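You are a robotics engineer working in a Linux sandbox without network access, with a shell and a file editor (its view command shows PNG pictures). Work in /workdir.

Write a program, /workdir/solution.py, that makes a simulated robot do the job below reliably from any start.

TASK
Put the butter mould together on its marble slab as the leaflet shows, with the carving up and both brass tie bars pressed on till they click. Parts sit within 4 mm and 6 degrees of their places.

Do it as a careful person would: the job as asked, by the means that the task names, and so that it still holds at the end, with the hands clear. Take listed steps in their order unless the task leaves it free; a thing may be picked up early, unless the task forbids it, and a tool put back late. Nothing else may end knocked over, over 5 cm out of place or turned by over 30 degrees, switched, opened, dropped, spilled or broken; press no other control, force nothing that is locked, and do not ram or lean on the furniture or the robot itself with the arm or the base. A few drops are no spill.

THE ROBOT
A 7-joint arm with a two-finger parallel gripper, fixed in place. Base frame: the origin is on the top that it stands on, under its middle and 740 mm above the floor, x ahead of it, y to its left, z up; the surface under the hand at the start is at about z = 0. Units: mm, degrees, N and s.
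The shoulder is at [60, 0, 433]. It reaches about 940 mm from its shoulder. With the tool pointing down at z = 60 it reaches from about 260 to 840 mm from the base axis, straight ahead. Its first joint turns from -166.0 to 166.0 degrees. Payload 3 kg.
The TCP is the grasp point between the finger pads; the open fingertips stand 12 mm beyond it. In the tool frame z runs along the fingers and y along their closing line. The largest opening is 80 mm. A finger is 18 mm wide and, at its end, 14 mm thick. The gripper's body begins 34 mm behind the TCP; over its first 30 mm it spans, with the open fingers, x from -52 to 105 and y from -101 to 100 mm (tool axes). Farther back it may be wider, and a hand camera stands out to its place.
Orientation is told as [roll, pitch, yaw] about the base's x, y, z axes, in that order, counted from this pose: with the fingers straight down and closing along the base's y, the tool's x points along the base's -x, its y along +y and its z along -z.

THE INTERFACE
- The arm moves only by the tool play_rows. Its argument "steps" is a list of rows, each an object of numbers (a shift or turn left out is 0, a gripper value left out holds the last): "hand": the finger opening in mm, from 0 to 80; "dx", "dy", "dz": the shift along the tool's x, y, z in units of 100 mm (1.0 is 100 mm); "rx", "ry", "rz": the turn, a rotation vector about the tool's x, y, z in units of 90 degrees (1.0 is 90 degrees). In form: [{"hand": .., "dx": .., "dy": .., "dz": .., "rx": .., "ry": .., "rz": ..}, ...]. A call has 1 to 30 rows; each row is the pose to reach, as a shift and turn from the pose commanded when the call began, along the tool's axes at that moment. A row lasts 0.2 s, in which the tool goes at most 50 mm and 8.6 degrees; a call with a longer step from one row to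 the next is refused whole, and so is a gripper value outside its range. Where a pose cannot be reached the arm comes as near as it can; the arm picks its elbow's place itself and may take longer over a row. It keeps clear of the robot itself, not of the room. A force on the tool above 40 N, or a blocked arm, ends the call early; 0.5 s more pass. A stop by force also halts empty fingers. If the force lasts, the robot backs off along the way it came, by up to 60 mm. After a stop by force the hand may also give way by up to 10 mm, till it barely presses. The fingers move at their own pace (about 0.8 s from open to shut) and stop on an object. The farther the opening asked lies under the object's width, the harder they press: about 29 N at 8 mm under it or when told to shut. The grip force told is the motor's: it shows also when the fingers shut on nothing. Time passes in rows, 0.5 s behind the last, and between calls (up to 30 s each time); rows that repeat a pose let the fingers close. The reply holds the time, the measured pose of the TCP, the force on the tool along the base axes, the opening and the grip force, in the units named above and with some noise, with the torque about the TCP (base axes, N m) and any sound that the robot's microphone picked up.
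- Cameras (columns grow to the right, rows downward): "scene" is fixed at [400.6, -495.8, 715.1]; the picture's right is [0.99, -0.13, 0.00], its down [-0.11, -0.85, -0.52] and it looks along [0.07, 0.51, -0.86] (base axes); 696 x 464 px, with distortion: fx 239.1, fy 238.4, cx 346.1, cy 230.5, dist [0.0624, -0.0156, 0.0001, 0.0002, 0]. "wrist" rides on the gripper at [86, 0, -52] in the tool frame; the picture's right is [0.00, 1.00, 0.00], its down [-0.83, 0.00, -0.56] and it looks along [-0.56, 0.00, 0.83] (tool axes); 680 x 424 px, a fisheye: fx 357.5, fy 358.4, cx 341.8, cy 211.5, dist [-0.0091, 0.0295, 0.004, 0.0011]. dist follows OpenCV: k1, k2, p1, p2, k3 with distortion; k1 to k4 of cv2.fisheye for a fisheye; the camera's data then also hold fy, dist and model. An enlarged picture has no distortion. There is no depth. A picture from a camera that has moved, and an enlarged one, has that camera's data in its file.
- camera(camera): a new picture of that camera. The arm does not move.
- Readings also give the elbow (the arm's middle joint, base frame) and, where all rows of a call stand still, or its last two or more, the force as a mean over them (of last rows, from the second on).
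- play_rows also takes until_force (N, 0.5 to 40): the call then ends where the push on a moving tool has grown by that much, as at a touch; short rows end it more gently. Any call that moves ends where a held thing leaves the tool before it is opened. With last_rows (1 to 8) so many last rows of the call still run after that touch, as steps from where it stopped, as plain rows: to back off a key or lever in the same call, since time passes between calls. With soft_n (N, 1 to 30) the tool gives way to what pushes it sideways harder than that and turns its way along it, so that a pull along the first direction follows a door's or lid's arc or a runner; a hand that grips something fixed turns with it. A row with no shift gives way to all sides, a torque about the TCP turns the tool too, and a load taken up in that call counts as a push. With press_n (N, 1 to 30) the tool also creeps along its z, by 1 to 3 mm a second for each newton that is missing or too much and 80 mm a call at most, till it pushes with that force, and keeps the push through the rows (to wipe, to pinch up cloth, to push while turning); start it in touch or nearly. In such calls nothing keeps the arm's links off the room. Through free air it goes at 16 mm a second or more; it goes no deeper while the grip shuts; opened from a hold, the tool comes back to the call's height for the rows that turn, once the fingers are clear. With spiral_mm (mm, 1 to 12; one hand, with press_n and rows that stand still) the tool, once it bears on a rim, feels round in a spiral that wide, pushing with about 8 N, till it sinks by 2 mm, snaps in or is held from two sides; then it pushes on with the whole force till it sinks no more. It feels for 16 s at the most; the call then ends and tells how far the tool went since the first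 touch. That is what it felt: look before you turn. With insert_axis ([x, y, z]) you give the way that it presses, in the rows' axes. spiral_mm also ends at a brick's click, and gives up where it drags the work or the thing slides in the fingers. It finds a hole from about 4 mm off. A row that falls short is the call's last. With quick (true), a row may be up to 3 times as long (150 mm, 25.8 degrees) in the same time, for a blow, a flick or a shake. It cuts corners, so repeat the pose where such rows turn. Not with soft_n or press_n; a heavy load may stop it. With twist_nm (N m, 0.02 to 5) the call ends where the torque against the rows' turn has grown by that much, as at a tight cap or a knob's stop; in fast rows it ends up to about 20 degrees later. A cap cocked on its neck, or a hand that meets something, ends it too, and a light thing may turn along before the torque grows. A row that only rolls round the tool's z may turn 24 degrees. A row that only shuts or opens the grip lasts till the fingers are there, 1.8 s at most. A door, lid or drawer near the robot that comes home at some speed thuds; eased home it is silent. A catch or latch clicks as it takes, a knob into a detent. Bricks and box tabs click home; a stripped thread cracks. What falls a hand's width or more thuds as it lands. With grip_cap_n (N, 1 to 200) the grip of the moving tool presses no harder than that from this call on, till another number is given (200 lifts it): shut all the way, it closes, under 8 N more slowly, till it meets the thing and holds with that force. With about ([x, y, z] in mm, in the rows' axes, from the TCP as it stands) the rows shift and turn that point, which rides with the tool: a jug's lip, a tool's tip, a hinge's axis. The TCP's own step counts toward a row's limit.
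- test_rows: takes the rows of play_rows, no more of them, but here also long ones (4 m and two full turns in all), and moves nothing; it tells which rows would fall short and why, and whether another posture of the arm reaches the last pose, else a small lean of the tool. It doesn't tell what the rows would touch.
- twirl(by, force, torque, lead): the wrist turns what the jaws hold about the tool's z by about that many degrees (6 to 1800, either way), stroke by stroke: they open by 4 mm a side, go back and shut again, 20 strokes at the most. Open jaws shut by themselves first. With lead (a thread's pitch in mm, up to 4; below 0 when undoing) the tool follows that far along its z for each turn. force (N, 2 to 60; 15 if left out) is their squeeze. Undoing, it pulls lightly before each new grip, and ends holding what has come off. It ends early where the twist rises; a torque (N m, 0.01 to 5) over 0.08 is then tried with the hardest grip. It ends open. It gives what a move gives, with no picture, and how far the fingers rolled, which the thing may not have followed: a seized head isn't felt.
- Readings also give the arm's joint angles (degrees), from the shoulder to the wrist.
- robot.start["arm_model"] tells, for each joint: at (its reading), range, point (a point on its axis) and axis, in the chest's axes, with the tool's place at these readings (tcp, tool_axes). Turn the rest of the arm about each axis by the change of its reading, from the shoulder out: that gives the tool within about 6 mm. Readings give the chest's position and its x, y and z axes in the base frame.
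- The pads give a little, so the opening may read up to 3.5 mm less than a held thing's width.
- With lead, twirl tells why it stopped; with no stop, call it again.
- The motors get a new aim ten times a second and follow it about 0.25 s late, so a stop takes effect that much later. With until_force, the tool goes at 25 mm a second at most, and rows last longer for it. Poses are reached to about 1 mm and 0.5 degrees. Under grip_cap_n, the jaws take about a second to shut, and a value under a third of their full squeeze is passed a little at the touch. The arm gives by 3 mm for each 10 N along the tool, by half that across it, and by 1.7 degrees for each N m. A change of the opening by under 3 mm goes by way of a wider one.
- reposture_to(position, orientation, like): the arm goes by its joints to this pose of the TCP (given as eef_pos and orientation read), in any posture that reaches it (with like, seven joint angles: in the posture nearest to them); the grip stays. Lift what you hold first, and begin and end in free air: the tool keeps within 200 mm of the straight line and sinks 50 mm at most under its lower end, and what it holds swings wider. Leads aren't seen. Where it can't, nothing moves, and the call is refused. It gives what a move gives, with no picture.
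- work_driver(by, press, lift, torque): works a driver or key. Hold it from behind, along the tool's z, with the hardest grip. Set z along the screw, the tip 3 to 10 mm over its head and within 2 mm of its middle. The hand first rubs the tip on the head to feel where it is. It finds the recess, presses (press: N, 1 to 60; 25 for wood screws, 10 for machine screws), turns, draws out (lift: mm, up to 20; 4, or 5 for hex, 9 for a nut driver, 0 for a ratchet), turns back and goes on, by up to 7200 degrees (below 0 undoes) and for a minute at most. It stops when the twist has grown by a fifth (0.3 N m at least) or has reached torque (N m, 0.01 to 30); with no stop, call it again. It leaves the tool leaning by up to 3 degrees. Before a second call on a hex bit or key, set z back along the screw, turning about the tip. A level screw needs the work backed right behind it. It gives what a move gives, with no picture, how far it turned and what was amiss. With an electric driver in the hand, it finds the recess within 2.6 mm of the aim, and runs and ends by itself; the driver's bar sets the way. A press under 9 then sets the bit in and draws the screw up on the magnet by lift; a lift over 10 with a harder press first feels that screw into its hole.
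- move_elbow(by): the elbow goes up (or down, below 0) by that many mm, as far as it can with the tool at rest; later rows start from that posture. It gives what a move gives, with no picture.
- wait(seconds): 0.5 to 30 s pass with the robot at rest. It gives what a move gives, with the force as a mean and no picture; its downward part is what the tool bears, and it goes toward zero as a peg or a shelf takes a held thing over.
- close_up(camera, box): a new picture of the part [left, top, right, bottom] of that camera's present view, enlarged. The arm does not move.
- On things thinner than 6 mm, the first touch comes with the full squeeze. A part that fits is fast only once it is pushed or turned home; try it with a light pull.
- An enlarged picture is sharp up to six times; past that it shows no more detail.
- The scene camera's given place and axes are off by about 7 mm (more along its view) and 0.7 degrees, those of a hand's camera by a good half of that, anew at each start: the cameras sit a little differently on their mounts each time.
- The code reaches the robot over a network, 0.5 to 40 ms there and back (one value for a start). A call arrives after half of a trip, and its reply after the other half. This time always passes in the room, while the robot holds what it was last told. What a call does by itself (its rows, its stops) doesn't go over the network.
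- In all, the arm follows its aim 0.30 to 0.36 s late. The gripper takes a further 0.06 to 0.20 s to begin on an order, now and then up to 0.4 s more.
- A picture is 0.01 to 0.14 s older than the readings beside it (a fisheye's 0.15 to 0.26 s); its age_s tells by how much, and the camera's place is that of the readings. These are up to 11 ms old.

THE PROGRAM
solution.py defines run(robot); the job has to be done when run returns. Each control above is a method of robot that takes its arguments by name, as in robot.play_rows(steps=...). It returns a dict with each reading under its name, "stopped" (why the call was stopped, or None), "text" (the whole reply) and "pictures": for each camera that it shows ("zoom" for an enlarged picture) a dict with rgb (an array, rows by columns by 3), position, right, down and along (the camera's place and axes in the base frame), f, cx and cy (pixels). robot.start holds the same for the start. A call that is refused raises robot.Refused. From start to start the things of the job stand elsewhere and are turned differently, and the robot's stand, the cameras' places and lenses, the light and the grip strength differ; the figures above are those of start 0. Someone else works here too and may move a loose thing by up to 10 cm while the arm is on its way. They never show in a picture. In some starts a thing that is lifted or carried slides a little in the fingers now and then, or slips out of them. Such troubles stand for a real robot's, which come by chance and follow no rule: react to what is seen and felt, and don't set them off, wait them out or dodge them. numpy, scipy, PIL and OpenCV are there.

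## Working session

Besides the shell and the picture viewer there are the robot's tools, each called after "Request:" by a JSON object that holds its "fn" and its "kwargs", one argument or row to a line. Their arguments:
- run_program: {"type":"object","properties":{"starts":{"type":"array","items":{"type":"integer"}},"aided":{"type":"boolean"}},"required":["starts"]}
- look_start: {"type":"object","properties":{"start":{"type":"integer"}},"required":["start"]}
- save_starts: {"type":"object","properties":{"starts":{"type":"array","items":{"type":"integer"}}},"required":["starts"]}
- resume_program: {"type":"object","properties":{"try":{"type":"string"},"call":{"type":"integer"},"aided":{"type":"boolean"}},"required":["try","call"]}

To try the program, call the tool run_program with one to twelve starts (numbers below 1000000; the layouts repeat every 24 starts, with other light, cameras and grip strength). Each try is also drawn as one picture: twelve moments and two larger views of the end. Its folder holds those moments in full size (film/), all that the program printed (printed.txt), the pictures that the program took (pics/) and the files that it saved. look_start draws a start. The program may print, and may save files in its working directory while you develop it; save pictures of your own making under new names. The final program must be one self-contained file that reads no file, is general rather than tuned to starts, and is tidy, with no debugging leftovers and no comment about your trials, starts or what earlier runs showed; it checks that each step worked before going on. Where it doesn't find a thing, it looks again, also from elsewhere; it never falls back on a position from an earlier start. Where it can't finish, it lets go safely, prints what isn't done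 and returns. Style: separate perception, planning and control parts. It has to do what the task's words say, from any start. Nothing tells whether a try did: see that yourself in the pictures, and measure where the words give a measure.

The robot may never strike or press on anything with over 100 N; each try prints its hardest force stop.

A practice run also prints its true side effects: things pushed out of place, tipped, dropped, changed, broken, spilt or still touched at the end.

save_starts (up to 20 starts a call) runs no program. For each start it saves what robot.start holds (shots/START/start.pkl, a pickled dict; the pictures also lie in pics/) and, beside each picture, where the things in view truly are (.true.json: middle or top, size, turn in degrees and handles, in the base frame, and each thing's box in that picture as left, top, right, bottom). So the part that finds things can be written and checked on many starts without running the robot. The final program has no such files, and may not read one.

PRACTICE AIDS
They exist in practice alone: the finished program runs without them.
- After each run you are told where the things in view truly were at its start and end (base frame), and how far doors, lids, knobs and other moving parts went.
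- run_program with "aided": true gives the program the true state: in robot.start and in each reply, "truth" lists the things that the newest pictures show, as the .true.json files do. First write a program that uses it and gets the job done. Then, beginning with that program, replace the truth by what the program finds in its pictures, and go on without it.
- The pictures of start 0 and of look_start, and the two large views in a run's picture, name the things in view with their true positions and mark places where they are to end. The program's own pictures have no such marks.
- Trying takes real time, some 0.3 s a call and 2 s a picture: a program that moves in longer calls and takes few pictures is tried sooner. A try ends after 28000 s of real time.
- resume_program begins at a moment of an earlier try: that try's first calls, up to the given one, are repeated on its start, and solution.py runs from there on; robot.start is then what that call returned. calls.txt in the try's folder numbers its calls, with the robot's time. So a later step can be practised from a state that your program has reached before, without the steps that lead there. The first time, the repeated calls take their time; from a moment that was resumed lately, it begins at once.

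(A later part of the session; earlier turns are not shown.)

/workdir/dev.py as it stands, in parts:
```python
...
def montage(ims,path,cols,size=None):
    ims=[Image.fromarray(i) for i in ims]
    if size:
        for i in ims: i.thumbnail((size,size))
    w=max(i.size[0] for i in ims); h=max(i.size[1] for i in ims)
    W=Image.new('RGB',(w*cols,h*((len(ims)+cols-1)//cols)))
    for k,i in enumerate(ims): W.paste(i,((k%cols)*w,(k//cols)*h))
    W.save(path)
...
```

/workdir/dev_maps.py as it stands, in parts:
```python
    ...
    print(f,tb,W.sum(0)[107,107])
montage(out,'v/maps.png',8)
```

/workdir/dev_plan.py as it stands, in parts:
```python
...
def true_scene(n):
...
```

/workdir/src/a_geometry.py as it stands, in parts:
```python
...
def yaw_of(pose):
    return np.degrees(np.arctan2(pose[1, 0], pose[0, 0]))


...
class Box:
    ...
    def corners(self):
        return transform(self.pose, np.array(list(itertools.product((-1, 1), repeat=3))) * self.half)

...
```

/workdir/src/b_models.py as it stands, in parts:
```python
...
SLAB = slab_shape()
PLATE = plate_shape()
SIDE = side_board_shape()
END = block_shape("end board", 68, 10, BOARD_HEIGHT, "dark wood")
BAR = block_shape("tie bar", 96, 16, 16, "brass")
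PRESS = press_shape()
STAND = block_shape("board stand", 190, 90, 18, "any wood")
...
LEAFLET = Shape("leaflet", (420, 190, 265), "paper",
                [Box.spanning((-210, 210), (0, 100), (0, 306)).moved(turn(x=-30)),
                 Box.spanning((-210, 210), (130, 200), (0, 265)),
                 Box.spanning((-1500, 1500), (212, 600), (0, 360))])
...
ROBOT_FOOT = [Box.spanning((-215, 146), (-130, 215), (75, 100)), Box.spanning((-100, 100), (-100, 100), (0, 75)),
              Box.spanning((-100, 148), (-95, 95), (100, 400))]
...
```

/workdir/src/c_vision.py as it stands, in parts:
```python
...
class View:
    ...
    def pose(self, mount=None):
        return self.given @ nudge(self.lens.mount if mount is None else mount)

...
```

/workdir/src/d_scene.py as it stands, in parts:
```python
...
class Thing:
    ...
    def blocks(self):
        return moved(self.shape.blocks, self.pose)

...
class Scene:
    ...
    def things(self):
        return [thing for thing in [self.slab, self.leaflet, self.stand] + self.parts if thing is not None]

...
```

```bash
cd /workdir; cat src/e_planning.py; cat src/f_control.py
```

```text
# ======================================================================================
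# Planning: kinematics, clearance, grasps and routes
# ======================================================================================

HOVER = 70.0            # how far before a part the hand stops for its last look
LOOK_HEIGHT = 45.0      # how far above its entry a part is held for the first look at its seat
CRUISE = 90.0           # nothing loose stands as high as this
RELEASE = 10.0          # how much wider than a part the fingers open to let it go


class Kinematics:
    LINK_RADIUS = 62.0
    JOINT_MARGIN = np.array([4, 3, 4, 30, 4, 4, 6])

    def __init__(self, start):
        model = start["arm_model"]
        chest = shift(*start["chest position"])
        chest[:3, :3] = np.transpose(start["chest axes"])
        tool = shift(*model["tcp"])
        tool[:3, :3] = np.transpose(model["tool_axes"])
        self.tool = chest @ tool
        self.rest = np.array(model["at"], float)
        self.points = transform(chest, model["point"])
        self.axes = unit(model["axis"]) @ chest[:3, :3].T
        self.low, self.high = np.transpose(model["range"]) + np.array([[1], [-1]]) * self.JOINT_MARGIN
        self.high[3] = model["range"][3][1] - 1
        self.shoulder = self.points[0]

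    def forward(self, joints):
        """The tool's pose, and a point on and the direction of each joint's axis."""
        chain, points, axes = np.eye(4), [], []
        for point, axis, angle in zip(self.points, self.axes, joints - self.rest):
            points.append(chain[:3, :3] @ point + chain[:3, 3])
            axes.append(chain[:3, :3] @ axis)
            step = turn(*(angle * axis))
            step[:3, 3] = point - step[:3, :3] @ point
            chain = chain @ step
        return chain @ self.tool, np.array(points), np.array(axes)

    def bearing(self, point):
        return np.degrees(np.arctan2(point[1] - self.shoulder[1], point[0] - self.shoulder[0]))

    def may_reach(self, pose):
        """A quick test that rules out poses that are much too far away."""
        wrist = transform(pose, (0, 0, -207)) - self.shoulder
        along = wrist @ pose[:3, 2]
        return np.hypot(along, np.linalg.norm(wrist - along * pose[:3, 2]) - 88) < 722

    def solve(self, pose, near=None):
        """Joint angles for a pose, with the elbow as upright as may be; None if it is out of reach."""
        if near is None:
            bearing = self.bearing(pose[:3, 3])
            middle = (self.low[6] + self.high[6]) / 2
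            near = [bearing, 20, 0, 120, 0, 40, middle + wrap(bearing - yaw_of(pose @ TOOL_DOWN) - middle)]
        joints = np.clip(near, self.low, self.high)
        for iteration in range(40):
            tool, points, axes = self.forward(joints)
            error = np.r_[(pose[:3, 3] - tool[:3, 3]) / 300, cv2.Rodrigues(pose[:3, :3] @ tool[:3, :3].T)[0].ravel()]
            if iteration > 3 and np.linalg.norm(error) < 1e-3:
                return joints
            jacobian = np.r_[np.cross(axes, tool[:3, 3] - points).T / 300, axes.T]
            upright = -0.5 * np.radians(joints[2]) * np.eye(7)[2] * (iteration < 12)
            for _ in range(2):
                step = upright + jacobian.T @ np.linalg.solve(jacobian @ jacobian.T + 1e-4 * np.eye(6),
                                                              error - jacobian @ upright)
                jacobian[:, ((joints <= self.low) & (step < 0)) | ((joints >= self.high) & (step > 0))] = 0
            joints = np.clip(joints + np.degrees(step) * min(1, 0.3 / max(np.abs(step).max(), 1e-9)), self.low, self.high)
        return None

    def link_points(self, joints):
        """Points along the middle of the forearm and the wrist."""
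        _, points, axes = self.forward(joints)
        return np.r_[np.linspace(points[3], points[4], 6), [points[6] - 60 * axes[6], points[6] - 110 * axes[6]]]


@dataclass
class Handling:
    """How a kind of part may be held, where it belongs, and from how high its seat is entered."""
    width: float
    opening: float
    heights: tuple
    offsets: tuple
    entry: float
    seats: list
    yaws: tuple = (0, 180)
    rolls: tuple = (0,)


def either_way(xs, z, yaw):
    return [flat_pose(x, 0, z, yaw + flip) for x in xs for flip in (0, 180)]


LEANS = (0, 4, -4, 8, -8, 12, -12, 16, -16, 20, -20, 24, -24)
HANDLING = {
    PLATE: Handling(58, 76, (15,), (0, 15, -15, 30, -30), 7, either_way([0], SLAB_TOP, 0)),
    SIDE: Handling(18, 34, (38, 48), (12, -12, 30, -30, 42, -42, 74, -74), POST_TOP - SLAB_TOP,
                   [flat_pose(0, -POST_Y, SLAB_TOP, 0), flat_pose(0, POST_Y, SLAB_TOP, 180)], rolls=LEANS),
    END: Handling(10, 26, (40, 46, 52), (0, 12, -12), BOARD_HEIGHT,
                  either_way([-GROOVE_X, GROOVE_X], SLAB_TOP, 90), rolls=LEANS),
    BAR: Handling(16, 36, (15,), (0, 12, -12, 24, -24), POST_TOP - SLAB_TOP - BOARD_HEIGHT,
                  either_way([-POST_X, POST_X], SLAB_TOP + BOARD_HEIGHT, 90)),
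    PRESS: Handling(30, 52, (KNOB_HEIGHT,), (0,), BOARD_HEIGHT,
                    either_way([0], SLAB_TOP + PLATE_HEIGHT, 0), yaws=tuple(range(0, 360, 45))),
}


@dataclass
class Grasp:
    """`pick` is the tool's pose as the fingers close, `grip` its pose in the part's frame once the part hangs."""
    part: Thing
    pick: np.ndarray
    grip: np.ndarray
    opening: float
    awkwardness: float


def camera_pose(target, distance, yaw, pitch):
    """The tool's pose at which the camera has the target in the part of its picture that the fingers leave free."""
    aim = CAMERA @ turn(x=8) @ shift(z=distance)
    heading = turn(z=yaw) @ turn(y=pitch) @ TOOL_DOWN
    return shift(*target) @ heading @ shift(*-aim[:3, 3])


class Planner:
    """Chooses poses and ways for the hand that keep clear of the scene and of the robot itself."""

    def __init__(self, kinematics, scene):
        self.kinematics = kinematics
        self.scene = scene

    @staticmethod
    def fits(pose, opening, obstacles, margin, load=()):
        """Whether the hand, and what it carries, keeps clear of the obstacles and off the table."""
        fingers, body = moved(finger_blocks(opening), pose), moved(HAND_BODY, pose)
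        return (separation(body, obstacles + ROBOT_FOOT + [TABLE]) > margin + 2 and separation(fingers, [TABLE]) > 1
                and separation(fingers + moved(load, pose), obstacles + ROBOT_FOOT) > margin)

    def links_clear(self, joints, obstacles):
        points = self.kinematics.link_points(joints)
        return all(block.distance(points).min() > Kinematics.LINK_RADIUS for block in obstacles)

    def posture(self, pose, obstacles, near=None):
        joints = self.kinematics.solve(pose, near)
        usable = joints is not None and abs(joints[2]) < 25 and self.links_clear(joints, obstacles)
        return joints if usable else None

    def roomy_posture(self, pose, obstacles, near=None):
        """A posture far enough from the robot's own body to swing into and out of; None if there is none."""
        if separation(moved(HAND_BODY, pose), ROBOT_FOOT) < 35:
            return None
        joints = self.posture(pose, obstacles, near)
        return joints if joints is not None and joints[3] < 169 and abs(joints[2]) < 12 else None

    def can_pass(self, poses, opening, obstacles, margin, load=()):
        """Whether the hand can go through these neighbouring poses without a change of posture."""
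        if not all(self.fits(pose, opening, obstacles, margin, load) for pose in poses):
            return False
        joints = None
        for pose in poses:
            joints = self.posture(pose, obstacles, joints)
            if joints is None:
                return False
        return True

    def can_glide(self, start, end, opening, obstacles, load=()):
        distance, angle = gap(start, end)
        shares = np.linspace(0, 1, int(max(distance / 25, angle / 10)) + 2)[1:]
        return self.can_pass([blend(start, end, share) for share in shares], opening, obstacles, 1.0, load)

    def outward(self, pose):
        return unit((pose[:3, 3] - self.kinematics.shoulder) * (1, 1, 0))

    def landing(self, pose, opening, obstacles, load=()):
        """The nearest roomy pose from which the hand can glide to this one; None if there is none."""
        if self.roomy_posture(pose, obstacles) is not None:
            return pose
        moves = itertools.product((0, 25, 50, 80, 110, 150, 200), (0, 25, 50, 90))
        for out, up in sorted(moves, key=sum)[1:]:
            landing = shift(*(out * self.outward(pose) + up * UP)) @ pose
            if (self.roomy_posture(landing, obstacles) is not None
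                    and self.can_glide(pose, landing, opening, obstacles, load)):
                return landing
        return None

    # ---- grasps

    def grasps(self, part, limit=None):
        """The grasps that the hand can reach and lift with, the plainest first."""
        handling, obstacles = HANDLING[part.shape], self.scene.obstacles(part)
        pitches = (0, 10, -10, 20, -20, 30, -30, 40, -40)
        wrist_turn = self.kinematics.bearing(part.pose[:3, 3]) - yaw_of(part.pose) + 45
        reach = np.linalg.norm((part.pose[:3, 3] - self.kinematics.shoulder)[:2])
        rolls = handling.rolls if reach > 700 else (0,)

        def awkwardness(option):
            height, offset, yaw, pitch, roll = option
            best_offset = -handling.offsets[0] * np.cos(np.radians(yaw))
            return (abs(offset - best_offset) / 3 + abs(pitch) + 3 * abs(roll) + (height - handling.heights[0])
                    + abs(wrap(wrist_turn - yaw)) / 60)

        options = itertools.product(handling.heights, handling.offsets, handling.yaws, pitches, rolls)
        for option in sorted(options, key=awkwardness)[:limit]:
            height, offset, yaw, pitch, roll = option
            rise = 9 * abs(np.sin(np.radians(pitch))) * (height < 2 * FINGERTIP)
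            centre = shift(offset, 0, height + rise) @ turn(z=yaw)
            pick = part.pose @ centre @ turn(x=roll) @ turn(y=pitch) @ TOOL_DOWN
            opening = min(WIDEST, handling.opening + 0.4 * abs(roll))
            path = [pick, pick @ shift(z=-HOVER / 2), pick @ shift(z=-HOVER), shift(z=HOVER) @ pick]
            if self.kinematics.may_reach(pick) and self.can_pass(path, opening, obstacles, 2.0):
                yield Grasp(part, pick, centre @ turn(y=pitch) @ TOOL_DOWN, opening, awkwardness(option))

    def can_set(self, part, grip, place, entry):
        """Whether a part held so can be lowered to a place, and the hand be drawn away again."""
        obstacles, opening = self.scene.obstacles(part), HANDLING[part.shape].width + RELEASE
        path = [shift(z=height) @ place @ grip for height in np.linspace(0, entry + LOOK_HEIGHT, 4)]
        return self.can_pass(path, opening, obstacles, 0.5)

    def seat_for(self, part, grip):
        """A free seat that the part can be put into with this grip; None if there is none."""
        handling, slab = HANDLING[part.shape], self.scene.slab.pose
        taken = [other.seat[:3, 3] for other in self.scene.parts if other.seat is not None]
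        free = [seat for seat in handling.seats if not any(np.allclose(seat[:3, 3], spot) for spot in taken)]

        def wrist_turn(seat):
            tool = slab @ seat @ grip
            return abs(wrap(self.kinematics.bearing(tool[:3, 3]) - yaw_of(tool @ TOOL_DOWN) + 45))

        free.sort(key=lambda seat: (round(np.linalg.norm((slab @ seat)[:2, 3])), wrist_turn(seat)))
        return next((seat for seat in free if self.can_set(part, grip, slab @ seat, handling.entry)), None)

    def grasp_for_seat(self, part):
        """The plainest grasp with which the part can also be put in; None if there is none."""
        grasps = itertools.islice(self.grasps(part), 40)
        return next((grasp for grasp in grasps if self.seat_for(part, grasp.grip) is not None), None)

    def pull(self, part):
        """For a flat part that lies too near something: where to press on it, and the shift that frees it."""
        obstacles = self.scene.obstacles(part)
        heading = self.kinematics.bearing(part.pose[:3, 3])
        for distance, swerve in itertools.product((30, 50, 70, 100, 130), (0, 30, -30, 60, -60, 90, -90)):
            step = shift(*(distance * turn(z=heading + swerve)[:3, 0]))
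            sweep = [moved(part.shape.blocks, blend(part.pose, step @ part.pose, share)) for share in (0.4, 0.7, 1.1)]
            if min(separation(blocks, obstacles) for blocks in sweep) < 8:
                continue
            start, part.pose = part.pose, blend(part.pose, step @ part.pose, 0.8)
            freed = any(self.seat_for(part, grasp.grip) is not None for grasp in self.grasps(part, limit=12))
            part.pose = start
            touch = self.touch_pose(part, obstacles, step) if freed else None
            if touch is not None:
                return touch, step
        return None

    def touch_pose(self, part, obstacles, step=np.eye(4), offsets=(0, 15, -15, 30, -30)):
        """The tool's pose with its shut fingertips on top of a part, from where it can go on by `step`."""
        heading = self.kinematics.bearing(part.pose[:3, 3])
        options = itertools.product(offsets, (0, 12, 24, 36), range(0, 360, 30))
        for offset, lean, yaw in sorted(options, key=lambda o: abs(o[0]) + o[1] + abs(wrap(o[2] - 45)) / 30):
            spot = transform(part.pose, (offset, 0, part.shape.size[2]))
            touch = turn(z=heading) @ turn(y=lean) @ turn(z=yaw) @ TOOL_DOWN
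            tip = finger_blocks(0)[0].moved(touch).corners(), finger_blocks(0)[3].moved(touch).corners()
            corners = np.concatenate(tip)
            touch[:3, 3] = spot - corners[corners[:, 2] < corners[:, 2].min() + 1].mean(axis=0)
            path = [shift(z=40) @ touch, touch, step @ touch, shift(z=40) @ step @ touch]
            if self.can_pass(path, 0, obstacles, 2.0):
                return touch
        return None

    def parking(self, part, grip, near):
        """A free, roomy place on the table where a held part can be put down; None if there is none."""
        obstacles = self.scene.obstacles(part) + ROBOT_FOOT
        bearings = self.kinematics.bearing(self.scene.slab.pose[:3, 3]) + np.arange(-90, 91, 8)
        spots = [self.kinematics.shoulder * (1, 1, 0) + radius * turn(z=bearing)[:3, 0]
                 for radius in range(320, 700, 45) for bearing in bearings]
        for spot in sorted(spots, key=lambda spot: np.linalg.norm(spot[:2] - near[:2, 3])):
            for swing in (0, 45, -45, 90):
                place = flat_pose(*spot, yaw_of(near) + swing)
                if (separation(moved(part.shape.blocks, place), obstacles) > 35 and self.scene.is_table(place)
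                        and self.can_set(part, grip, place, 20)):
                    return place
        return None

    # ---- viewpoints

    def survey_poses(self, twist):
        """Two arcs of high views over the whole table; a different `twist` looks from elsewhere."""
        arcs = ((380, 32, (-75, -25, 25, 75)), (470, 8, (88, 53, 18, -18, -53, -88)))
        for radius, pitch, bearings in arcs:
            for bearing in np.array(bearings) + twist:
                eye = self.kinematics.shoulder * (1, 1, 0) + radius * turn(z=bearing)[:3, 0] + 500 * UP
                yield shift(*eye) @ turn(z=bearing + 2 * twist) @ turn(y=pitch) @ TOOL_DOWN @ shift(*-CAMERA[:3, 3])

    def viewpoint(self, target, distance, yaws, pitch, opening, obstacles, load=()):
        """A roomy pose that looks at the target about as asked, from one of the headings `yaws`."""
        options = itertools.product(yaws, (0, 25, -25, 50, -50, 90, -90), (0, 15, -15, -30), (1.0, 1.3, 1.7))
        for yaw, swerve, nod, farther in sorted(options, key=lambda o: abs(o[1]) / 2 + abs(o[2]) + 60 * o[3]):
            pose = camera_pose(target, distance * farther, yaw + swerve, pitch + nod)
            if (self.kinematics.may_reach(pose) and self.fits(pose, opening, obstacles, 25, load)
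                    and pose[2, 3] > 130 and self.roomy_posture(pose, obstacles) is not None):
                return pose
        return None

    # ---- routes

    def routes(self, start, goal, opening, obstacles, load=()):
        """Lists of postures that lead from the joint angles `start` to the pose `goal`, the lowest way first."""
        end = self.posture(goal, obstacles)
        if end is None:
            return
        here = self.kinematics.forward(start)[0]

        def raised(pose, height):
            if pose[2, 3] < height - 20:
                for out in (0, 50, -50, 100, -100, 150):
                    lifted = shift(*(out * self.outward(pose) + (height - pose[2, 3]) * UP)) @ pose
                    joints = self.roomy_posture(lifted, obstacles)
                    if joints is not None:
                        return [joints]
            return []

        for height in (0, 180, 240, 320, 420, 500):
            postures = [start] + raised(here, height) + raised(goal, height) + [end]
            legs = list(zip(postures, postures[1:]))
            if all(self.sweep_clear(first, second, opening, obstacles, load) for first, second in legs):
                yield [stop for first, second in legs for stop in self.stops(first, second)]

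    @staticmethod
    def stops(first, second):
        """Cuts a long swing into legs, so that the arm keeps to the way that was checked."""
        legs = int(np.ceil(np.abs((second - first) / (55, 45, 60, 65, 80, 70, 170)).max() + 1e-6))
        return list(np.linspace(first, second, legs + 1)[1:])

    def sweep_clear(self, first, second, opening, obstacles, load):
        ends = [self.kinematics.forward(joints)[0] for joints in (first, second)]
        count = int(np.abs((second - first) / (2.5, 2.5, 4, 3, 8, 8, 12)).max()) + 2
        for joints in np.linspace(first, second, count + 1)[1:-1]:
            pose = self.kinematics.forward(joints)[0]
            travelled = min(gap(pose, end)[0] for end in ends)
            low = min(block.corners()[:, 2].min() for block in moved(finger_blocks(opening) + list(load), pose))
            if not (low > min(CRUISE, 0.6 * travelled) and self.links_clear(joints, obstacles)
                    and self.fits(pose, opening, obstacles, min(20.0, 0.15 * travelled), load)):
                return False
        return True


# ======================================================================================
# Control
# ======================================================================================


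class Trouble(Exception):
    """A step did not work."""


class Arm:
    ROW_TURN = 7.0
    ROWS = 30

    def __init__(self, robot):
        self.robot = robot
        self.kinematics = Kinematics(robot.start)
        self.read(robot.start)

    def read(self, reply):
        self.pose = shift(*reply["eef_pos"])
        self.pose[:3, :3] = Rotation.from_euler("xyz", reply["orientation"], degrees=True).as_matrix() @ TOOL_DOWN[:3, :3]
        self.joints = np.array(reply["joint angles"], float)
        self.opening = reply["opening"]
        self.force = np.array(reply.get("mean force", reply["wrist_force"]), float)
        self.stopped = reply.get("stopped")
        self.text = reply["text"]

    def rest(self, seconds=0.5):
        self.read(self.robot.wait(seconds=seconds))

    def play(self, steps, hand=None, **options):
        """Runs rows, given as poses in the tool's present frame."""
        rows = []
        for step in steps:
            values = np.r_[step[:3, 3] / 100, rotation_vector(step) / 90]
            rows.append(dict(zip(("dx", "dy", "dz", "rx", "ry", "rz"), values.tolist())))
            if hand is not None:
                rows[-1]["hand"] = float(hand)
        self.read(self.robot.play_rows(steps=rows, **options))

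    def grip(self, opening, **options):
        self.play([np.eye(4)] * 4, opening, **options)

    def glide(self, target, stride=15.0, **options):
        """Goes straight to the target, `stride` mm a row; tells whether it got there without being stopped."""
        while True:
            step = inverse(self.pose) @ target
            distance, angle = gap(self.pose, target)
            count = int(np.ceil(max(distance / stride, angle / min(self.ROW_TURN, stride), 1)))
            self.play([blend(np.eye(4), step, (row + 1) / count) for row in range(min(count, self.ROWS))], **options)
            if self.stopped or count <= self.ROWS or gap(self.pose, target)[0] > distance - stride:
                return not self.stopped

    def settle(self, target, tolerance=0.5, **options):
        """Takes out the error that joint friction leaves after a move."""
        for _ in range(6):
            distance, angle = gap(self.pose, target)
            if distance < tolerance and angle < 0.7 * tolerance:
                break
            if not self.glide(blend(self.pose, target, 0.7), **options):
                return False
        return True

    def swing(self, joints):
        pose = self.kinematics.forward(joints)[0]
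        self.swing_to(pose, joints)

    def swing_to(self, pose, joints):
        orientation = Rotation.from_matrix((pose @ TOOL_DOWN)[:3, :3]).as_euler("xyz", degrees=True)
        self.read(self.robot.reposture_to(position=pose[:3, 3].tolist(), orientation=orientation.tolist(),
                                          like=joints.tolist()))
```

```bash
cd /workdir; cat dev.py; cat dev_plan.py; cat phys1.py; cat dev_det.py; cat dev_looks.py
```

```text
import glob,pickle,sys,time,os
for _f in sorted(glob.glob('/workdir/src/*.py')): exec(compile(open(_f).read(),_f,'exec'))
from PIL import Image
np.set_printoptions(precision=2,suppress=True,linewidth=170)
SH={'marble slab':SLAB,'carved plate':PLATE,'grooved side board':SIDE,'dark end board':END,'brass tie bar':BAR,'butter press':PRESS}
def true_pose(t):
    return flat_pose(*t['centre'][:2],t['foot_top_z'][0],t['yaw']+(90 if t['name'] in('dark end board','brass tie bar') else 0))
def draw(view,shape,pose,img=None,blocks=(),tol=0.5):
    img=view.rgb.astype(np.uint8).copy() if img is None else img
    p=EdgeProbe(view,shape,pose,3,blocks)
    if p.count:
        f,w=p.match(np.zeros(p.count),tol)
        for q,ww in zip(p.pixels,w): cv2.circle(img,tuple((q*16).round().astype(int)),20,(int(255*(1-ww)),0 if ww<.5 else 255,255 if ww>=.5 else 0),-1,cv2.LINE_AA,4)
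    return img
def montage(ims,path,cols,size=None):
    ims=[Image.fromarray(i) for i in ims]
    if size:
        for i in ims: i.thumbnail((size,size))
    w=max(i.size[0] for i in ims); h=max(i.size[1] for i in ims)
    W=Image.new('RGB',(w*cols,h*((len(ims)+cols-1)//cols)))
    for k,i in enumerate(ims): W.paste(i,((k%cols)*w,(k//cols)*h))
    W.save(path)
def ortho(view,pose,xr,yr,z,ppm=10,grid=5):
    xs=np.arange(xr[0],xr[1],1/ppm); ys=np.arange(yr[1],yr[0],-1/ppm)
    X,Y=np.meshgrid(xs,ys); P=transform(pose,np.dstack([X,Y,np.full_like(X,z)]))
    im=view.colours(view.project(P)).clip(0,255).astype(np.uint8)
    if grid:
        for x in range(int(np.ceil(xr[0]/grid))*grid,int(xr[1]),grid):
            u=int(round((x-xr[0])*ppm)); im[::4,u]=(255,0,0); cv2.putText(im,str(x),(u+1,10),0,0.35,(255,255,0))
        for y in range(int(np.ceil(yr[0]/grid))*grid+grid,int(yr[1]),grid):
            u=int(round((yr[1]-y)*ppm)); im[min(u,len(im)-1),::4]=(255,0,0); cv2.putText(im,str(y),(1,u-1),0,0.35,(255,255,0))
    return im

def layout(n):
    """all true things of layout n"""
    import json
    th={}
    fs=glob.glob('/workdir/shots/%d/pics/*.true.json'%n)+glob.glob('/workdir/shots/%d/pics/*.true.json'%(n+24))
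    for f in fs:
        for t in json.load(open(f))['things']: th[(t['name'],round(t['centre'][0]/8),round(t['centre'][1]/8))]=t
    return list(th.values())
def cmp_scene(sc,truth):
    out=[]
    for th in sc.things():
        nm={'side board':'grooved side board','end board':'dark end board','tie bar':'brass tie bar','leaflet':'butter mould leaflet'}.get(th.shape.name,th.shape.name)
        Ts=[true_pose(t)@shift(y=-97*('leaflet' in nm)) for t in truth if t['name']==nm]
        if not Ts: out.append(th.shape.name+' ?'); continue
        T=min(Ts,key=lambda T:np.linalg.norm(T[:3,3]-th.pose[:3,3])); d=inverse(T)@th.pose
        a=wrap(yaw_of(d),360 if th.shape in(SIDE,LEAFLET) else 180); e=np.linalg.norm(d[:3,3])
        bad=e>(5 if th.shape not in(LEAFLET,STAND) else 12) or abs(a)>3
        out.append(('!!' if bad else '')+'%s %.0f/%.0f'%(th.shape.name.split()[-2 if 'board'==th.shape.name.split()[-1] else -1],e,a))
    miss=[s.name for s in Scene.KIT if sc.missing(s)]
    return ', '.join(out)+('  MISSING '+str(miss) if miss else '')
from dev import *
import json
def true_scene(n):
    th=layout(n)
    for f in glob.glob('runs/0*_start%d/survey.pkl'%n): th+= [t for w in pickle.load(open(f,'rb'))[0] for t in w['truth']]
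    sc=Scene(); seen=[]
    for t in th:
        if any(u['name']==t['name'] and np.linalg.norm(np.subtract(u['centre'],t['centre']))<10 for u in seen): continue
        seen.append(t); T=true_pose(t)
        if 'slab' in t['name']: sc.set_slab(T)
        elif 'leaflet' in t['name']: sc.leaflet=Thing(LEAFLET,T@shift(y=-97))
        elif 'stand' in t['name']: sc.stand=Thing(STAND,T)
        else: sc.parts.append(Thing(SH[t['name']],T))
    return sc
if __name__=='__main__':
  K=Kinematics(pickle.load(open('shots/9/start.pkl','rb')))
  for n in (map(int,sys.argv[1:]) if sys.argv[1:] else range(24)):
    sc=true_scene(n); P=Planner(K,sc); out=[]; t0=time.time()
    for shape in (PLATE,SIDE,SIDE,END,END,BAR,BAR,PRESS):
        if not sc.loose(shape): out.append('--'); continue
        gs=[g for g in map(P.grasp_for_seat,sc.loose(shape)) if g]; note=''
        if not gs:
            part=sc.loose(shape)[0]; anyg=next(P.grasps(part),None); pl=P.pull(part) if shape in(PLATE,BAR) else None
            note='[any %s pull %s]'%(anyg is not None,None if pl is None else (int(np.linalg.norm(pl[1][:3,3])),int(np.degrees(np.arccos(-pl[0][2,2])))))
            if pl: part.pose=pl[1]@part.pose; gs=[g for g in [P.grasp_for_seat(part)] if g]
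        if not gs: out.append('!!FAIL '+shape.name+note); part=sc.loose(shape)[0]; part.seat=[s for s in HANDLING[shape].seats if not any(p.seat is not None and np.allclose(p.seat[:3,3],s[:3,3]) for p in sc.parts)][0]; sc.set_slab(sc.slab.pose); continue
        g=min(gs,key=lambda g:g.awkwardness); seat=P.seat_for(g.part,g.grip)
        ob=sc.obstacles(g.part)
        l1=P.landing(g.pick@shift(z=-HOVER),g.opening,sc.obstacles()); load=moved(shape.blocks,inverse(g.grip))
        l2=P.landing(shift(z=HOVER)@g.pick,HANDLING[shape].width,ob,load)
        l3=P.landing(shift(z=HANDLING[shape].entry+LOOK_HEIGHT)@sc.slab.pose@seat@g.grip,HANDLING[shape].width,ob,load)
        if any(l is None for l in(l1,l2,l3)): note+='!!landing%s'%[l is not None for l in(l1,l2,l3)]
        elif next(P.routes(P.posture(l2,ob),l3,HANDLING[shape].width,ob,load),None) is None: note+='!!route'
        pitch=np.degrees(np.arcsin(g.grip[0,2])); roll=gap(g.part.pose@g.grip,g.pick)[1]
        out.append(note+('ok' if g.awkwardness<4 else '%s(o%d h%d p%d r%d)'%(shape.name[:4],g.grip[0,3],g.grip[2,3],round(pitch),round(roll))))
        g.part.seat=seat; sc.set_slab(sc.slab.pose)
    print(n,'' if sc.leaflet else 'noleaf','%.0fs'%(time.time()-t0),' '.join(out),flush=True)

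np.set_printoptions(precision=1,suppress=True,linewidth=170)
from PIL import Image
import pickle
SH={'marble slab':SLAB,'carved plate':PLATE,'grooved side board':SIDE,'dark end board':END,'brass tie bar':BAR,'butter press':PRESS}
def true_pose(t):
    return flat_pose(*t['centre'][:2],t['foot_top_z'][0],t['yaw']+(90 if t['name'] in('dark end board','brass tie bar') else 0))
CAMERA=shift(86,0,-52); CAMERA[:3,:3]=np.array([[0,1,0],[-0.8277,0,-0.5613],[-0.5613,0,0.8277]]).T
def run(robot):
    arm=Arm(robot); K=arm.kinematics; P=Planner(K); lens=Lens(); N=[0]; store=[]
    def extra():
        keys=('t:','eef_pos','orientation','wrist_force','ft_torque','opening','gripper_force','joint angles','elbow','chest','mean force','truth')
        return ' | '.join(l[:150] for l in arm.text.split('\n') if not l.startswith(keys+('joints allow','stopped in row')))
    def say(*a): print(*a,'pos',arm.pose[:3,3],'F',arm.force,'op',arm.opening,(arm.stopped or '')[:30],extra())
    def go(pose,obst=[],load=()):
        for k in range(3):
            try:
                r=P.route(arm.joints,pose,arm.opening,obst,load)
                for q in r[:-1]: arm.swing(q)
                arm.swing_to(pose,r[-1]); return
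            except robot.Refused as e:
                print('refused',e,arm.joints,r); arm.glide(shift(z=60)@arm.pose)
    def look(covers=(),tag=''):
        arm.rest(); d=robot.camera(camera='wrist'); p=d['pictures']['wrist']
        store.append(dict(pic=p,tool=arm.pose,opening=arm.opening,tag=tag,truth=d.get('truth'),mount=lens.mount.copy(),tint=lens.table_tint))
        pickle.dump(store,open('looks.pkl','wb'))
        return View(p,lens,moved(finger_blocks(arm.opening),arm.pose)+list(covers)),d.get('truth')
    def cam(X,dist,yaw,pitch):
        R=turn(z=yaw)@turn(y=pitch)@TOOL_DOWN
        return shift(*X)@R@shift(*(-CAMERA[:3,3]-dist*CAMERA[:3,2]))
    things={}
    arm.glide(shift(z=400-arm.pose[2,3])@arm.pose,40)
    vs=[]
    for az in (-50,0,50):
        R=turn(z=az)@turn(y=25)@TOOL_DOWN
        go(shift(60+400*np.cos(np.radians(az)),400*np.sin(np.radians(az)),500)@R@shift(-86,0,52))
        v,tr=look(tag='survey'); vs.append(v)
        for t in tr: things[(t['name'],round(t['centre'][0]/10),round(t['centre'][1]/10))]=t
    T=np.concatenate([tint(v.rgb[::4,::4]).reshape(-1,2) for v in vs]); T=T[(T[:,0]<-0.04)&(T[:,1]<0.02)]; lens.table_tint=np.median(T,0)
    items=[[SH[t['name']],true_pose(t)] for t in things.values() if t['name'] in SH]
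    fixed=[b for t in things.values() if 'leaflet' in t['name'] for b in moved(LEAFLET.blocks+[WALL],flat_pose(*t['centre'][:2],0,t['yaw'])@shift(y=-97))]
    print([i[0].name for i in items],len(fixed))
    slab=[i for i in items if i[0] is SLAB][0]
    def obst(ex=None): return fixed+[b for i in items if i is not ex for b in moved(i[0].blocks,i[1])]
    X=slab[1][:3,3]+11*UP; az=K.bearing(X); vs=[]
    for dyaw,pitch,dist in ((-90,15,380),(0,30,420),(0,10,250),(90,15,380)):
        try: go(cam(X,dist,az+dyaw,pitch),obst())
        except Exception as e: print('skip',e); continue
        vs.append(look(tag='cal')[0])
    f=calibrate_mount(lens,slab[1],vs); print('cal',lens.mount,f.support,f.pose[:2,3]-slab[1][:2,3],yaw_of(f.pose)-yaw_of(slab[1])); slab[1]=f.pose
    seats=[(PLATE,[flat_pose(0,0,24,a) for a in(0,180)]),(SIDE,[flat_pose(0,-39,24,0)]),(SIDE,[flat_pose(0,39,24,180)]),
      (END,[flat_pose(60,0,24,a) for a in(90,-90)]),(END,[flat_pose(-60,0,24,a) for a in(90,-90)]),
      (BAR,[flat_pose(75,0,76,a) for a in(90,-90)]),(BAR,[flat_pose(-75,0,76,a) for a in(90,-90)]),(PRESS,[flat_pose(0,0,40,a) for a in(0,180)])]
    done=[]
    for shape,ss in seats:
        it=[i for i in items if i[0] is shape and not any(i is d for d in done)][0]; H=HANDLING[shape.name]
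        print('=====',shape.name)
        for g in P.grasps(shape,it[1],obst(it)):
            ok=[s for s in ss if P.can_place(shape,g.grip,slab[1]@s,obst(it))]
            if ok: seat=ok[0]; break
        print('grip',g.grip[:3,3],rotation_vector(g.grip@TOOL_DOWN))
        arm.grip(g.opening)
        go(g.pick@shift(z=-HOVER),obst()); v,_=look(tag='hover '+shape.name)
        f=fit_lying(shape,it[1],[v],6,[b for i in items if i is not it for b in moved(i[0].blocks,i[1])]); print('fit',f.support,f.count,f.doubt,f.pose[:2,3]-it[1][:2,3],wrap(yaw_of(f.pose)-yaw_of(it[1])))
        pick=f.pose@inverse(it[1])@g.pick; it[1]=f.pose
        arm.glide(pick@shift(z=-35),8,until_force=8); arm.settle(pick@shift(z=-35),1.0)
        arm.glide(pick,3,until_force=8); say('down',(inverse(pick)@arm.pose)[:3,3]); arm.settle(pick,0.7)
        arm.grip(0); say('grip',(inverse(pick)@arm.pose)[:3,3])
        held=inverse(arm.pose)@it[1]; held[1,3]=0 if shape is not PRESS else held[1,3]
        arm.glide(shift(z=HOVER)@arm.pose,8); say('lift')
        v,_=look(tag='held '+shape.name)
        f=refine_pose(shape,search_pose(shape,arm.pose@held,[v],(6,0,4,0,4,0)),[v],(5,.5,3,1,3,1)); d=inverse(arm.pose@held)@f.pose; print('held',f.support,f.count,f.doubt,d[:3,3],rotation_vector(d))
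        place=slab[1]@seat@inverse(held)
        go(shift(z=H.entry+HOVER)@place,obst(it),moved(shape.blocks,held)); say('carried')
        v,_=look(tag='over '+shape.name)
        f=refine_pose(shape,search_pose(shape,arm.pose@held,[v],(6,0,4,0,4,0)),[v],(5,.5,3,1,3,1)); d=inverse(arm.pose@held)@f.pose; print('held',f.support,f.count,f.doubt,d[:3,3],rotation_vector(d))
        if f.support>0.5 and shape is not PLATE: held=inverse(arm.pose)@f.pose
        v.covers+=moved(shape.blocks,f.pose)
        f=refine_pose(SLAB,slab[1],[v],(3,3,1,0,0,1),obst(slab)[len(fixed):]); d=inverse(slab[1])@f.pose; print('slab',f.support,f.count,f.doubt,d[:3,3],rotation_vector(d))
        slab[1]=f.pose; slab[1][2,3]=0
        place=slab[1]@(shift(1.5,0.5) if shape is END else np.eye(4))@seat@inverse(held)
        def err(): 
            d=inverse(slab[1]@seat)@arm.pose@held; return np.r_[d[:3,3],rotation_vector(d)]
        arm.glide(shift(z=H.entry+10)@place,8); arm.settle(shift(z=H.entry+10)@place,0.5); say('above',err())
        look(tag='above '+shape.name)
        for h in (6,3,0,-3,-6):
            t=shift(z=H.entry+h)@place; t2=blend(shift(z=t[2,3]-arm.pose[2,3])@arm.pose,t,0.6)
            arm.glide(t2,1.5,until_force=8); say(' ',h,err())
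            if arm.stopped: break
        if arm.stopped and shape.name in (END.name,PRESS.name):
            arm.play([np.eye(4)]*3,press_n=6,spiral_mm=3); say('spiral',err()); print(arm.text)
        for k in range(4):
            arm.glide(shift(z=max(-20,place[2,3]-4-arm.pose[2,3]))@arm.pose,1.5,until_force=10 if shape is not BAR else 30); say(' push',err())
            if arm.stopped: break
        arm.rest(); say('rest',err())
        look(tag='in '+shape.name)
        arm.grip(H.width+10); say('open'); arm.glide(shift(z=60)@arm.pose,6); say('up')
        it[1]=slab[1]@seat; done.append(it)
        if shape is BAR:
            arm.grip(0); t=slab[1]@seat@shift(z=16+12)@np.diag([*np.sign(np.diag(g.grip)[:3]),1])
            arm.glide(shift(z=12)@t,8); arm.glide(shift(z=-20)@t,1,until_force=30); say('press',arm.pose[2,3]-12-16); arm.rest(); say('rest')
            arm.glide(shift(z=60)@arm.pose,6)
        v,tr=look(tag='after '+shape.name)
        print([(t['centre'],t['yaw'],t['tilt'],t['foot_top_z']) for t in tr if SH.get(t['name']) is shape], it[1][:3,3])
    arm.glide(shift(z=100)@arm.pose,20)
from dev import *
for f in sorted(glob.glob('runs/0*/survey.pkl')):
    views,zooms=pickle.load(open(f,'rb')); lens=Lens(); Vs=[]
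    for w in views:
        tool=shift(*w['p']); tool[:3,:3]=w['R']
        Vs.append(View(w['pic'],lens,moved(finger_blocks(80),tool)+ROBOT_FOOT))
    truth=[t for w in views for t in w['truth']]
    t0=time.time(); lens.learn_table(Vs); sc=Scene(); sc.find_leaflet(Vs); t1=time.time(); ok=sc.find_slab(Vs); t2=time.time()
    Z=[View(z['pic'],lens) for z in zooms if 'slab' in z['thing']['name']]
    fit=calibrate_mount(lens,sc.slab.pose,Z); sc.set_slab(fit.pose); t3=time.time()
    sc.find_parts(Vs)
    print(f[5:16],'%.1f %.1f %.1f %.1f'%(t1-t0,t2-t1,t3-t2,time.time()-t3),cmp_scene(sc,truth))
from dev import *
L=pickle.load(open(sys.argv[1]+'/looks.pkl','rb'))
if len(sys.argv)==2:
    print([(i,l['tag']) for i,l in enumerate(L)])
else:
    ims=[]
    for i in sys.argv[2:]:
        l=L[int(i)]; im=l['pic']['rgb'].copy(); cv2.putText(im,i+' '+l['tag'],(5,15),0,0.5,(255,255,0)); ims.append(im)
    montage(ims,'v/looks.png',2 if len(ims)<=6 else 3,680 if len(ims)<=6 else 520)
```

View /workdir/start0/pics/000_scene.png

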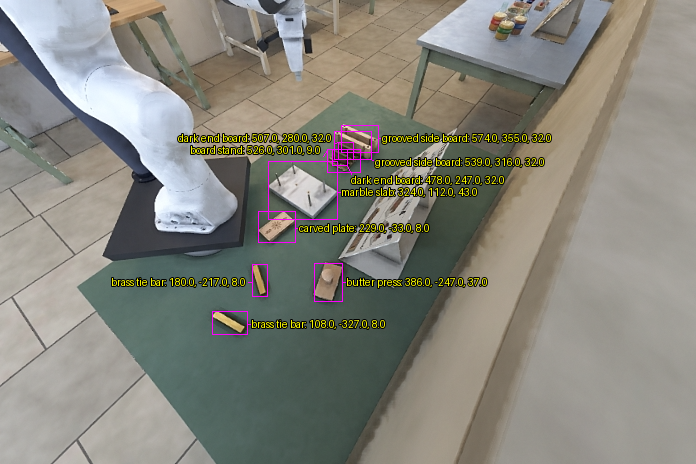

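```bash
cd /workdir; cat > dev_maps2.py <<'EOF'
from dev_plan import *
def draw_scene(sc,title,hands=(),S=0.55):
    W,H=int(1100*S),int(1500*S)
    im=np.full((W,H,3),255,np.uint8)
    def px(p): return (int((750-p[1])*S),int((900-p[0])*S))
    def box(b,col):
        c=b.corners()[:,:2].astype(np.float32); h=cv2.convexHull(c)[:,0]
        cv2.polylines(im,[np.array([px(p) for p in h])],True,col,1,cv2.LINE_AA)
    for b in ROBOT_FOOT: box(b,(0,0,0))
    for r in (235,785): cv2.circle(im,px((60,0)),int(r*S),(200,200,200),1)
    col={SLAB:(120,120,120),PLATE:(255,0,0),SIDE:(200,120,0),END:(100,50,0),BAR:(180,180,0),PRESS:(0,160,0),STAND:(0,0,255),LEAFLET:(200,0,200)}
    for t in sc.things():
        for b in t.blocks()[:2]: box(b,col[t.shape])
    cv2.putText(im,title,(5,20),0,0.7,(0,0,0),2)
    return im
if __name__=='__main__':
    ims=[]
    for n in map(int,sys.argv[1:]):
        sc=true_scene(n); ims.append(draw_scene(sc,str(n)))
        print(n,[(t.shape.name,t.pose[:2,3].round().tolist(),round(yaw_of(t.pose))) for t in sc.things() if t.shape in(SLAB,PLATE,BAR)])
    montage(ims,'v/maps.png',2)
EOF
python dev_maps2.py 1 10 11 19 14 4
```

```text
1 [('marble slab', [250.0, 252.0], -145), ('carved plate', [216.0, 39.0], -68), ('tie bar', [491.0, -26.0], 28), ('tie bar', [368.0, -87.0], -55)]
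10 [('marble slab', [224.0, 322.0], -170), ('carved plate', [195.0, 87.0], -72), ('tie bar', [324.0, 15.0], 165), ('tie bar', [269.0, -121.0], 44)]
11 [('marble slab', [490.0, 190.0], -126), ('carved plate', [200.0, 9.0], 135), ('tie bar', [338.0, -141.0], 96), ('tie bar', [284.0, 125.0], 25)]
19 [('marble slab', [419.0, 53.0], -128), ('carved plate', [205.0, -8.0], -124), ('tie bar', [154.0, -364.0], 160), ('tie bar', [48.0, -205.0], 39)]
14 [('marble slab', [416.0, -126.0], -76), ('carved plate', [196.0, -47.0], 179), ('tie bar', [275.0, -285.0], 170), ('tie bar', [31.0, -247.0], 83)]
4 [('marble slab', [347.0, 88.0], -67), ('carved plate', [245.0, -92.0], -42), ('tie bar', [306.0, -394.0], -49), ('tie bar', [19.0, -229.0], -41)]
```

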